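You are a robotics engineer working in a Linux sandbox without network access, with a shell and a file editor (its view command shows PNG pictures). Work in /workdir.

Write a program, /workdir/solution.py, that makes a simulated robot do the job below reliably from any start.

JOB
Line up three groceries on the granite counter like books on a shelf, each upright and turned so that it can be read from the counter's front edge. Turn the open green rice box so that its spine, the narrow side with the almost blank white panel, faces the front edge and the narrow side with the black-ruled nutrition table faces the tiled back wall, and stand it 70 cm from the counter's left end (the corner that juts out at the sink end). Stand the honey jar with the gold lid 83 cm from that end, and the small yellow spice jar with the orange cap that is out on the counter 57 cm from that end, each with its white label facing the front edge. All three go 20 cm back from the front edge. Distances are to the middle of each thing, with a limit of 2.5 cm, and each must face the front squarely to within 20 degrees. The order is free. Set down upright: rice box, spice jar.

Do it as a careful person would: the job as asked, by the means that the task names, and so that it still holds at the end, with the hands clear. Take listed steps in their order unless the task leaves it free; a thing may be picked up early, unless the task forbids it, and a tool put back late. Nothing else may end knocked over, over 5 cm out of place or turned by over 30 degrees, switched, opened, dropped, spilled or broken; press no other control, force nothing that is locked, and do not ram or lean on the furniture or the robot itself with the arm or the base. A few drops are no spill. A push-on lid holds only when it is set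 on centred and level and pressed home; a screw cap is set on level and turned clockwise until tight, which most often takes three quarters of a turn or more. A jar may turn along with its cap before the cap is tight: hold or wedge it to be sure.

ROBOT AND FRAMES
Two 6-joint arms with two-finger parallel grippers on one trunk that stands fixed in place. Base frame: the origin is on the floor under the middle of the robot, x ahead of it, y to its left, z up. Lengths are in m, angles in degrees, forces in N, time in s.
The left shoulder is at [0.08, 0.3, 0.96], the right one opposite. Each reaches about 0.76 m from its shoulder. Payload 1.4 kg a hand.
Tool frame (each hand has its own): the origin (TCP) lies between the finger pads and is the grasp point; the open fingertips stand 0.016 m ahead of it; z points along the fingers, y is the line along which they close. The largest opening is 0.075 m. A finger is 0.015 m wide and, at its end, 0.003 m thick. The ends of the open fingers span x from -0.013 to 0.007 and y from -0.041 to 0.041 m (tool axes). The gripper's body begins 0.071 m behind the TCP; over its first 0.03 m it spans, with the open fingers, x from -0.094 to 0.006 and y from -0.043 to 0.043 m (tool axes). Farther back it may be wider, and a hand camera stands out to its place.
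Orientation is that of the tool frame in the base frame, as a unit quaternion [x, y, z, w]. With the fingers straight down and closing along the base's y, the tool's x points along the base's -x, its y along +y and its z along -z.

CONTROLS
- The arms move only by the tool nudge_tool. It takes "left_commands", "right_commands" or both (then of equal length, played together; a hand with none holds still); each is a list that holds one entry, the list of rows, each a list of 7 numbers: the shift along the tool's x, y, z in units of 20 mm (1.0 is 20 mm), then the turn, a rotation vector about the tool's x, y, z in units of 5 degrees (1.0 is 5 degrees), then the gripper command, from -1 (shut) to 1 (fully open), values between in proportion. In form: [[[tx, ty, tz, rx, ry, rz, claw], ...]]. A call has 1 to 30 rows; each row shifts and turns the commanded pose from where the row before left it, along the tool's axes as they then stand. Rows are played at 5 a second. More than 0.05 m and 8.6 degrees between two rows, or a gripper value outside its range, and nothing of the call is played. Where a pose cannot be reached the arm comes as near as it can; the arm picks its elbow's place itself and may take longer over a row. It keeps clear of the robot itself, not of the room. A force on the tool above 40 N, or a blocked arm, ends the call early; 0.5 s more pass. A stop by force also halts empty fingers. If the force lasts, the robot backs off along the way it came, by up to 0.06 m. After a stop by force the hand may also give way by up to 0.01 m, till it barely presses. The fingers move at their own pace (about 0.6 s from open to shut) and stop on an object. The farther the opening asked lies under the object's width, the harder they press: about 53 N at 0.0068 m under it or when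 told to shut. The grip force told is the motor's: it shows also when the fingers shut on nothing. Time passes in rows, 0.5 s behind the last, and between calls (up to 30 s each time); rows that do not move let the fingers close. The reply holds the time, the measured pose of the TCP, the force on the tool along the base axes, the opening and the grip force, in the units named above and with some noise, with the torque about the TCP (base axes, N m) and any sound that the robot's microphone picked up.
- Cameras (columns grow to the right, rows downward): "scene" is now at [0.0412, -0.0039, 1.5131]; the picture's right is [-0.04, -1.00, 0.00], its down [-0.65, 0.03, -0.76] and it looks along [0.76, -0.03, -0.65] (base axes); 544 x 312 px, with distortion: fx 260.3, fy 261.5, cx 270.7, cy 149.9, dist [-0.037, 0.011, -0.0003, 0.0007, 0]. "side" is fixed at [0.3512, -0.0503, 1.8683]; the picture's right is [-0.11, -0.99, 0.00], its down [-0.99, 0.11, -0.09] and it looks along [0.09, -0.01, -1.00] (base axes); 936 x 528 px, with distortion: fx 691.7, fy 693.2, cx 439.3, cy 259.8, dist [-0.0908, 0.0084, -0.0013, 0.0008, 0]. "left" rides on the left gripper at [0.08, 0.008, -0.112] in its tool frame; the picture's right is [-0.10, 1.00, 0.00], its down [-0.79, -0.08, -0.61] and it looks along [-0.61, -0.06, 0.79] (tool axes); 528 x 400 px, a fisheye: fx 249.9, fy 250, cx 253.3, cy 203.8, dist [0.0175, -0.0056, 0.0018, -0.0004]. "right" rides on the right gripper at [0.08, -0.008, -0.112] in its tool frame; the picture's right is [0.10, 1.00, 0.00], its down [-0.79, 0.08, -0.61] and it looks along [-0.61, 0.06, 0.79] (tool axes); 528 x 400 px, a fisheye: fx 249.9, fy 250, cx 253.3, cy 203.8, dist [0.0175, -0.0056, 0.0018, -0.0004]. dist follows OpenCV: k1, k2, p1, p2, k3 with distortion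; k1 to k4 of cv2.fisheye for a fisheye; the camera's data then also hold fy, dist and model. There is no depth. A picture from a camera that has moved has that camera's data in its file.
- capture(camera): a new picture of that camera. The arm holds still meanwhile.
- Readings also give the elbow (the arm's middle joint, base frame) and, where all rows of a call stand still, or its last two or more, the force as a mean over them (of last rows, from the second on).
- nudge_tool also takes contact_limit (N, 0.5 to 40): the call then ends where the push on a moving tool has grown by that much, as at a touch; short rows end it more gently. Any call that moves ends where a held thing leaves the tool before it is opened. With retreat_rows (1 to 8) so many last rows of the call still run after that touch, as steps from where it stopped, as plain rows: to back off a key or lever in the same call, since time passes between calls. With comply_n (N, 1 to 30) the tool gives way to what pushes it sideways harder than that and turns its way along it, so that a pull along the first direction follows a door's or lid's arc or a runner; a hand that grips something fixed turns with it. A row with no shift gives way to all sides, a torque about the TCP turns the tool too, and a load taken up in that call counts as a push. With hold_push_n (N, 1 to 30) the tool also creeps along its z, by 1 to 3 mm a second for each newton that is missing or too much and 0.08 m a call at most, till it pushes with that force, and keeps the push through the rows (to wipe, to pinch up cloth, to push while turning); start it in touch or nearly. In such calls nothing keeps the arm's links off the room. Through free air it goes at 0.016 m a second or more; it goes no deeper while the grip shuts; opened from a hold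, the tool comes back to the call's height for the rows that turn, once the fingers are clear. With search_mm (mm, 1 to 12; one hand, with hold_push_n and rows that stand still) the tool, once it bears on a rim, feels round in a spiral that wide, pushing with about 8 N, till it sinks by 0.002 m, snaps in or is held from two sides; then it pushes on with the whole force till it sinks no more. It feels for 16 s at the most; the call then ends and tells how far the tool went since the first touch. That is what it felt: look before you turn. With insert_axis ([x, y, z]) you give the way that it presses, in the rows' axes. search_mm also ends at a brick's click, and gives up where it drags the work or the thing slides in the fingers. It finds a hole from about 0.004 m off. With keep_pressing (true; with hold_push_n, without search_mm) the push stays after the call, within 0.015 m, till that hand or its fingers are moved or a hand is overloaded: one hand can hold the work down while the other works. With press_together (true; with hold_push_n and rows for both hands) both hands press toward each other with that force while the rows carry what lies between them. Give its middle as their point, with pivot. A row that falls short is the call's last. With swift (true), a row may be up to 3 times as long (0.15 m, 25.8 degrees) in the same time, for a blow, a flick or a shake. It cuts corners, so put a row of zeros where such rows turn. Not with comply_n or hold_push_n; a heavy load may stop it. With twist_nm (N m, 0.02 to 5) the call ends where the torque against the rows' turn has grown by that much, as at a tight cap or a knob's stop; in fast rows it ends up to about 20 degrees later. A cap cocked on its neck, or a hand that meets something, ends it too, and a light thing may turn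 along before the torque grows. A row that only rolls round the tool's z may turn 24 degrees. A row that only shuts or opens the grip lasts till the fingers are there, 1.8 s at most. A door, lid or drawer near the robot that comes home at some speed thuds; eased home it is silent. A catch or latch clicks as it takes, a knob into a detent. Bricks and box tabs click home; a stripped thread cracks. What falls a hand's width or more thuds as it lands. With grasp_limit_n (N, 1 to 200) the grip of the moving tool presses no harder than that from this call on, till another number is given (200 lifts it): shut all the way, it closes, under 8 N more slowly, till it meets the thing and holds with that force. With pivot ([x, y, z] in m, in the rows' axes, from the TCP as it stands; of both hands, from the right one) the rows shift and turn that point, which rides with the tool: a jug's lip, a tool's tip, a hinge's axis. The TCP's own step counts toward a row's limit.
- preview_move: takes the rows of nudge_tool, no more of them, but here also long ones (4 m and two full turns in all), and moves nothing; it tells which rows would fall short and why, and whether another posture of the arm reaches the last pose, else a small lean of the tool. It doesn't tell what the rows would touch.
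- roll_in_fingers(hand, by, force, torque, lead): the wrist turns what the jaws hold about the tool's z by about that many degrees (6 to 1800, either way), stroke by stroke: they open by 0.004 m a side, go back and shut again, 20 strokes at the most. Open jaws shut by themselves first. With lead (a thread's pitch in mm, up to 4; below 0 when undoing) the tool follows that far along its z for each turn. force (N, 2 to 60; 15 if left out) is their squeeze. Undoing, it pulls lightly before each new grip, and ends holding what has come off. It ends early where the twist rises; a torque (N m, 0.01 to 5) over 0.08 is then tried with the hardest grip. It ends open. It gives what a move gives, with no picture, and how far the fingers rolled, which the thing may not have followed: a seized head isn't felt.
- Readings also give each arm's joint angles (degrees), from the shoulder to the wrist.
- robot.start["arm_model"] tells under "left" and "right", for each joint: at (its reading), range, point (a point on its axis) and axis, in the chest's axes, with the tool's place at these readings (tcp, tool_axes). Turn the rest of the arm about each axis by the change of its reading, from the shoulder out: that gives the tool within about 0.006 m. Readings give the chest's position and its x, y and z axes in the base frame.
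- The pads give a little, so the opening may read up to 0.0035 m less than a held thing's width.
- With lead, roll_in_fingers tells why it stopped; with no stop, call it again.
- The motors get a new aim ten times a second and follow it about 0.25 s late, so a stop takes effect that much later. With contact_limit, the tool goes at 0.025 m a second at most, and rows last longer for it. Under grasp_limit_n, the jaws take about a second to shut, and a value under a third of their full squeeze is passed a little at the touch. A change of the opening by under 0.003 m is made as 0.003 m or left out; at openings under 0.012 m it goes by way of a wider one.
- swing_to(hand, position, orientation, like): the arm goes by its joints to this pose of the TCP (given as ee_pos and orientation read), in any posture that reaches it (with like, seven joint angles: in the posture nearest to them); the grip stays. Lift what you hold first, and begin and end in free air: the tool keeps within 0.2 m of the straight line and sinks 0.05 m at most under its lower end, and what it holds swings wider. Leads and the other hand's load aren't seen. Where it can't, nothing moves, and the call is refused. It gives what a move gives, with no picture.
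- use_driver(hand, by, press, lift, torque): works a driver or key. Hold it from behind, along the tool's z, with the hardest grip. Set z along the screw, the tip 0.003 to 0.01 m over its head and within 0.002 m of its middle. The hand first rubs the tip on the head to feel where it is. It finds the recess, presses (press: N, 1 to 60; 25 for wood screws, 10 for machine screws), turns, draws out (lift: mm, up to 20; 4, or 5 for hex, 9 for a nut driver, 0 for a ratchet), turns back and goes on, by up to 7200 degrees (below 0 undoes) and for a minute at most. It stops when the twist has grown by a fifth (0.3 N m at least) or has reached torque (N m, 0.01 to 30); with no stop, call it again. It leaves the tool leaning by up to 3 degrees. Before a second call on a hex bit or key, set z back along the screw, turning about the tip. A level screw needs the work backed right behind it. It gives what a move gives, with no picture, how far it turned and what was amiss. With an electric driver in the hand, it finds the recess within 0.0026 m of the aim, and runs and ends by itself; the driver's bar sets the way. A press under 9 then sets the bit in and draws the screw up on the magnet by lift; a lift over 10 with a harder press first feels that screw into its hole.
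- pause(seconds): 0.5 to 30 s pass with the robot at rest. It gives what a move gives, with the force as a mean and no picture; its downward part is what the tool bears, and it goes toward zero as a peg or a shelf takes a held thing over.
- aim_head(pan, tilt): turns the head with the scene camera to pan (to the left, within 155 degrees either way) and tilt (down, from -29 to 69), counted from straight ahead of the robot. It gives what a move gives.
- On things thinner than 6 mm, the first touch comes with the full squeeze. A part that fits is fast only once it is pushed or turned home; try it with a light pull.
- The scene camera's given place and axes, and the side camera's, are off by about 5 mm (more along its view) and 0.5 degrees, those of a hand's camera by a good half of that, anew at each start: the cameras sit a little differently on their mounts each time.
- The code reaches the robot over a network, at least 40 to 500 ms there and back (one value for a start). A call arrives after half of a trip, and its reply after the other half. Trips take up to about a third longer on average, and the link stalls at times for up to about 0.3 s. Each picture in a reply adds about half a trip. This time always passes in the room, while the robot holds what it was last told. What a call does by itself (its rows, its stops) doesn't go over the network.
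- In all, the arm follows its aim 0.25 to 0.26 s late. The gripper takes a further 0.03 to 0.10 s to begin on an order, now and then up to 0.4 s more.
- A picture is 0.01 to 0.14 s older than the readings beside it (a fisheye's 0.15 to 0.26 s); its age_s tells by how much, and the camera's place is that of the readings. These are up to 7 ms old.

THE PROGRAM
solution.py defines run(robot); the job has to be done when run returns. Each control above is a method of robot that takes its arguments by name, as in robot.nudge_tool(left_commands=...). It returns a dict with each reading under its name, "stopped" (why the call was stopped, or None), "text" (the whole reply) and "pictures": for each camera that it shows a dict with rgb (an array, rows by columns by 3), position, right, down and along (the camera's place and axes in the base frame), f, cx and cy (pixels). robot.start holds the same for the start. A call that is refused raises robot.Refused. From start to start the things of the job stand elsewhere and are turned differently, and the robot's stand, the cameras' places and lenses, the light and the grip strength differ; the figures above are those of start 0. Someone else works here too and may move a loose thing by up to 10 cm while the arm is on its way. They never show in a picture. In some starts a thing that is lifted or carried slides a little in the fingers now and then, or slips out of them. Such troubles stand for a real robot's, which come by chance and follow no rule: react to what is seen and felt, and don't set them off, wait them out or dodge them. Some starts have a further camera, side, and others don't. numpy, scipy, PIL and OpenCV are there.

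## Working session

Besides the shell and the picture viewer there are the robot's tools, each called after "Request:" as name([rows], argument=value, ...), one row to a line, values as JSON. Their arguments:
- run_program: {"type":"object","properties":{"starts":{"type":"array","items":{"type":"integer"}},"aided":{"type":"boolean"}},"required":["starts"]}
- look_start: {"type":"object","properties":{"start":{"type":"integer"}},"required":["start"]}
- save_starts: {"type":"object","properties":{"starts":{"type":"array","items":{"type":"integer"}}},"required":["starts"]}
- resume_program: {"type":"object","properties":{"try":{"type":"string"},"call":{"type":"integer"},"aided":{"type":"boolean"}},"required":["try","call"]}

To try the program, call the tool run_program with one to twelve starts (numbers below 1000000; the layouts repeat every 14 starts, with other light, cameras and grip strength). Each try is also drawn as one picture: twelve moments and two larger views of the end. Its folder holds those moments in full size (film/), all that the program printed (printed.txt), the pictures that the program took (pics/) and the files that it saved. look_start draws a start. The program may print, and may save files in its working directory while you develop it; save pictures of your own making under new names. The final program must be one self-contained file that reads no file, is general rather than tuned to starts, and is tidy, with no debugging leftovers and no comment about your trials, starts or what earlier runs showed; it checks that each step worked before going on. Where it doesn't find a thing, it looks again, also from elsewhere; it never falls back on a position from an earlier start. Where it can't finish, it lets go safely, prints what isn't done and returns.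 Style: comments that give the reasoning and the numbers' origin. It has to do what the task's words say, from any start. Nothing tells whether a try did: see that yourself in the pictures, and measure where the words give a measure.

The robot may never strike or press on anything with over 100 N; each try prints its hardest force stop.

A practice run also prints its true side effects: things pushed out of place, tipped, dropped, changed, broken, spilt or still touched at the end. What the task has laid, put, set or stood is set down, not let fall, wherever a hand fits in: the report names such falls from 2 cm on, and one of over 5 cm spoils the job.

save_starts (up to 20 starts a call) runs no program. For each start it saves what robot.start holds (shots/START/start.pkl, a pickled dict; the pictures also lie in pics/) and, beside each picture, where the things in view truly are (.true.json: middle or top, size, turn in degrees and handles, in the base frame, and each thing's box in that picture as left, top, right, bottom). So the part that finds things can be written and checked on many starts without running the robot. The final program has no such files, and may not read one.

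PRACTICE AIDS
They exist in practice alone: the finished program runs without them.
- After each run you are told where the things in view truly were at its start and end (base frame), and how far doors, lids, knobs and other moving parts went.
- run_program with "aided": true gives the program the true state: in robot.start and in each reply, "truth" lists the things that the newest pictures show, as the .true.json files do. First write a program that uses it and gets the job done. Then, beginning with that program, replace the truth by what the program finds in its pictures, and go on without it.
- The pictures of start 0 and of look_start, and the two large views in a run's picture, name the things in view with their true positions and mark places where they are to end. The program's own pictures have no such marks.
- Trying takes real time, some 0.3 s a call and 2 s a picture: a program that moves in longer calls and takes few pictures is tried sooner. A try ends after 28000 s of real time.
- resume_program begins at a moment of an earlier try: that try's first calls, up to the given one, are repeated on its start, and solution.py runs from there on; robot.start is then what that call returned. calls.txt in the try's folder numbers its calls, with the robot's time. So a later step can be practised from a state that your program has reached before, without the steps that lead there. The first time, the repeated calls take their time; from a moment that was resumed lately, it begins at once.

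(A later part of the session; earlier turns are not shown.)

View /tmp/m.png

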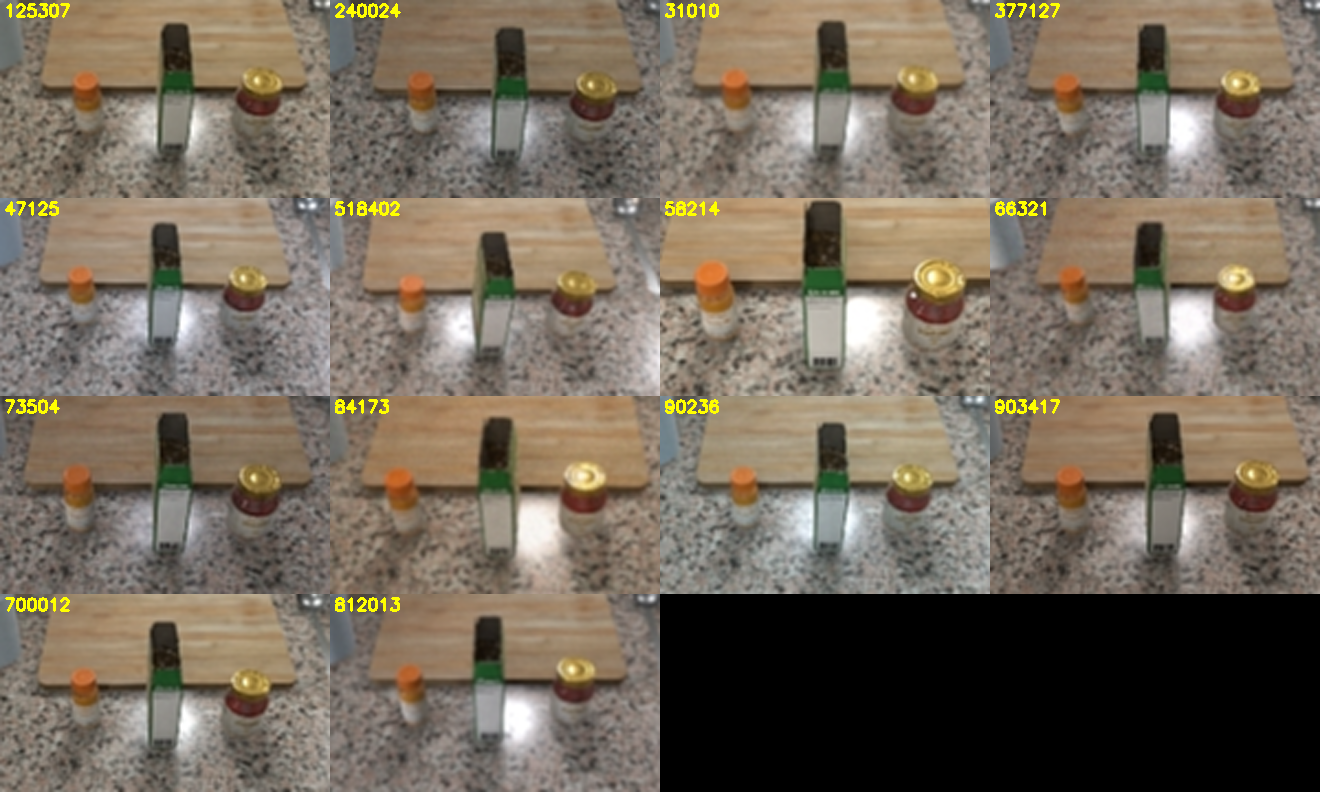

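View /workdir/runs/024_start58214/film.png

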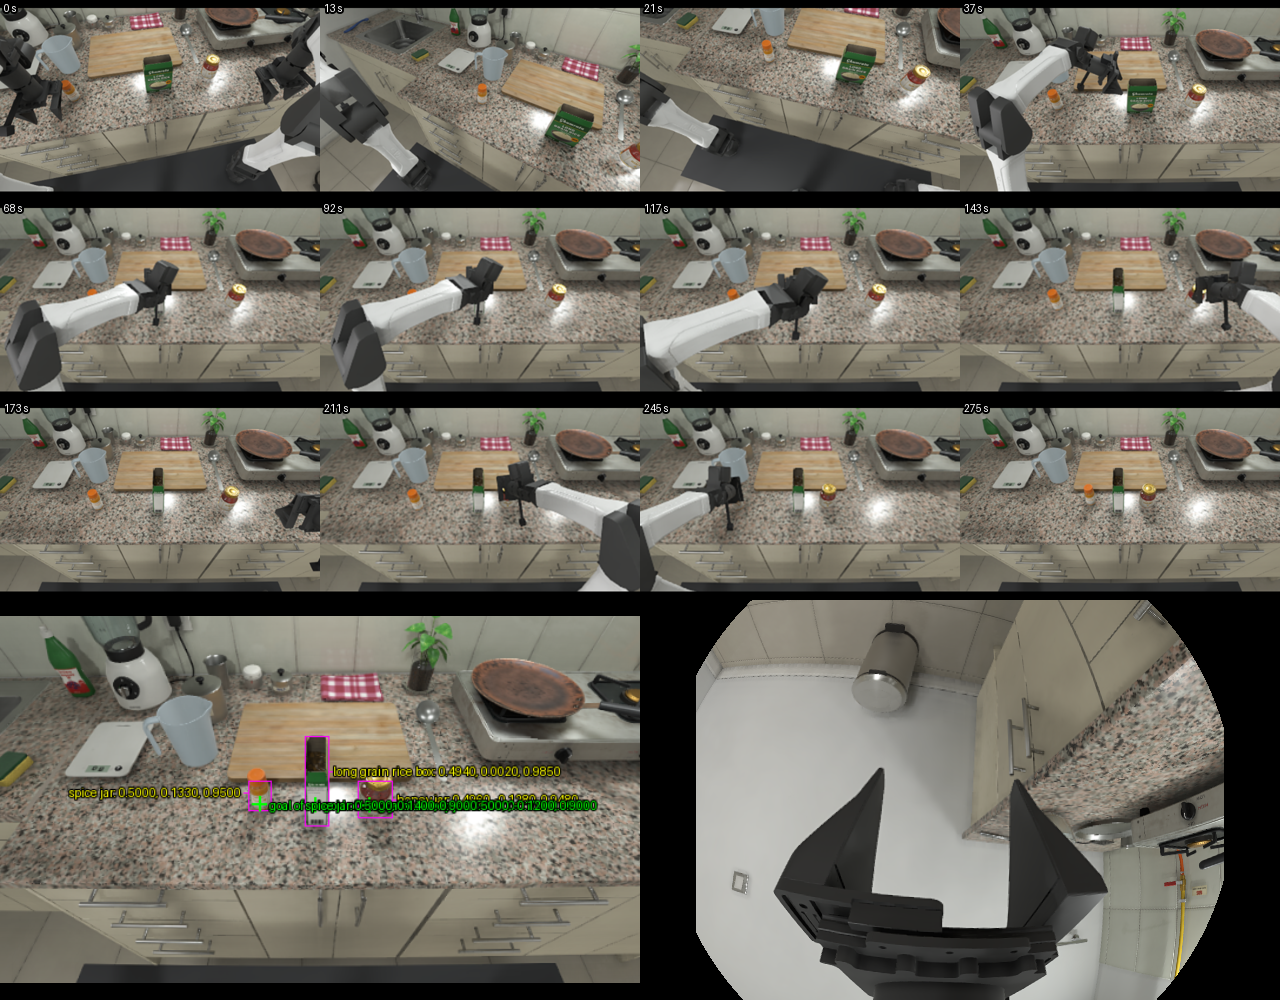

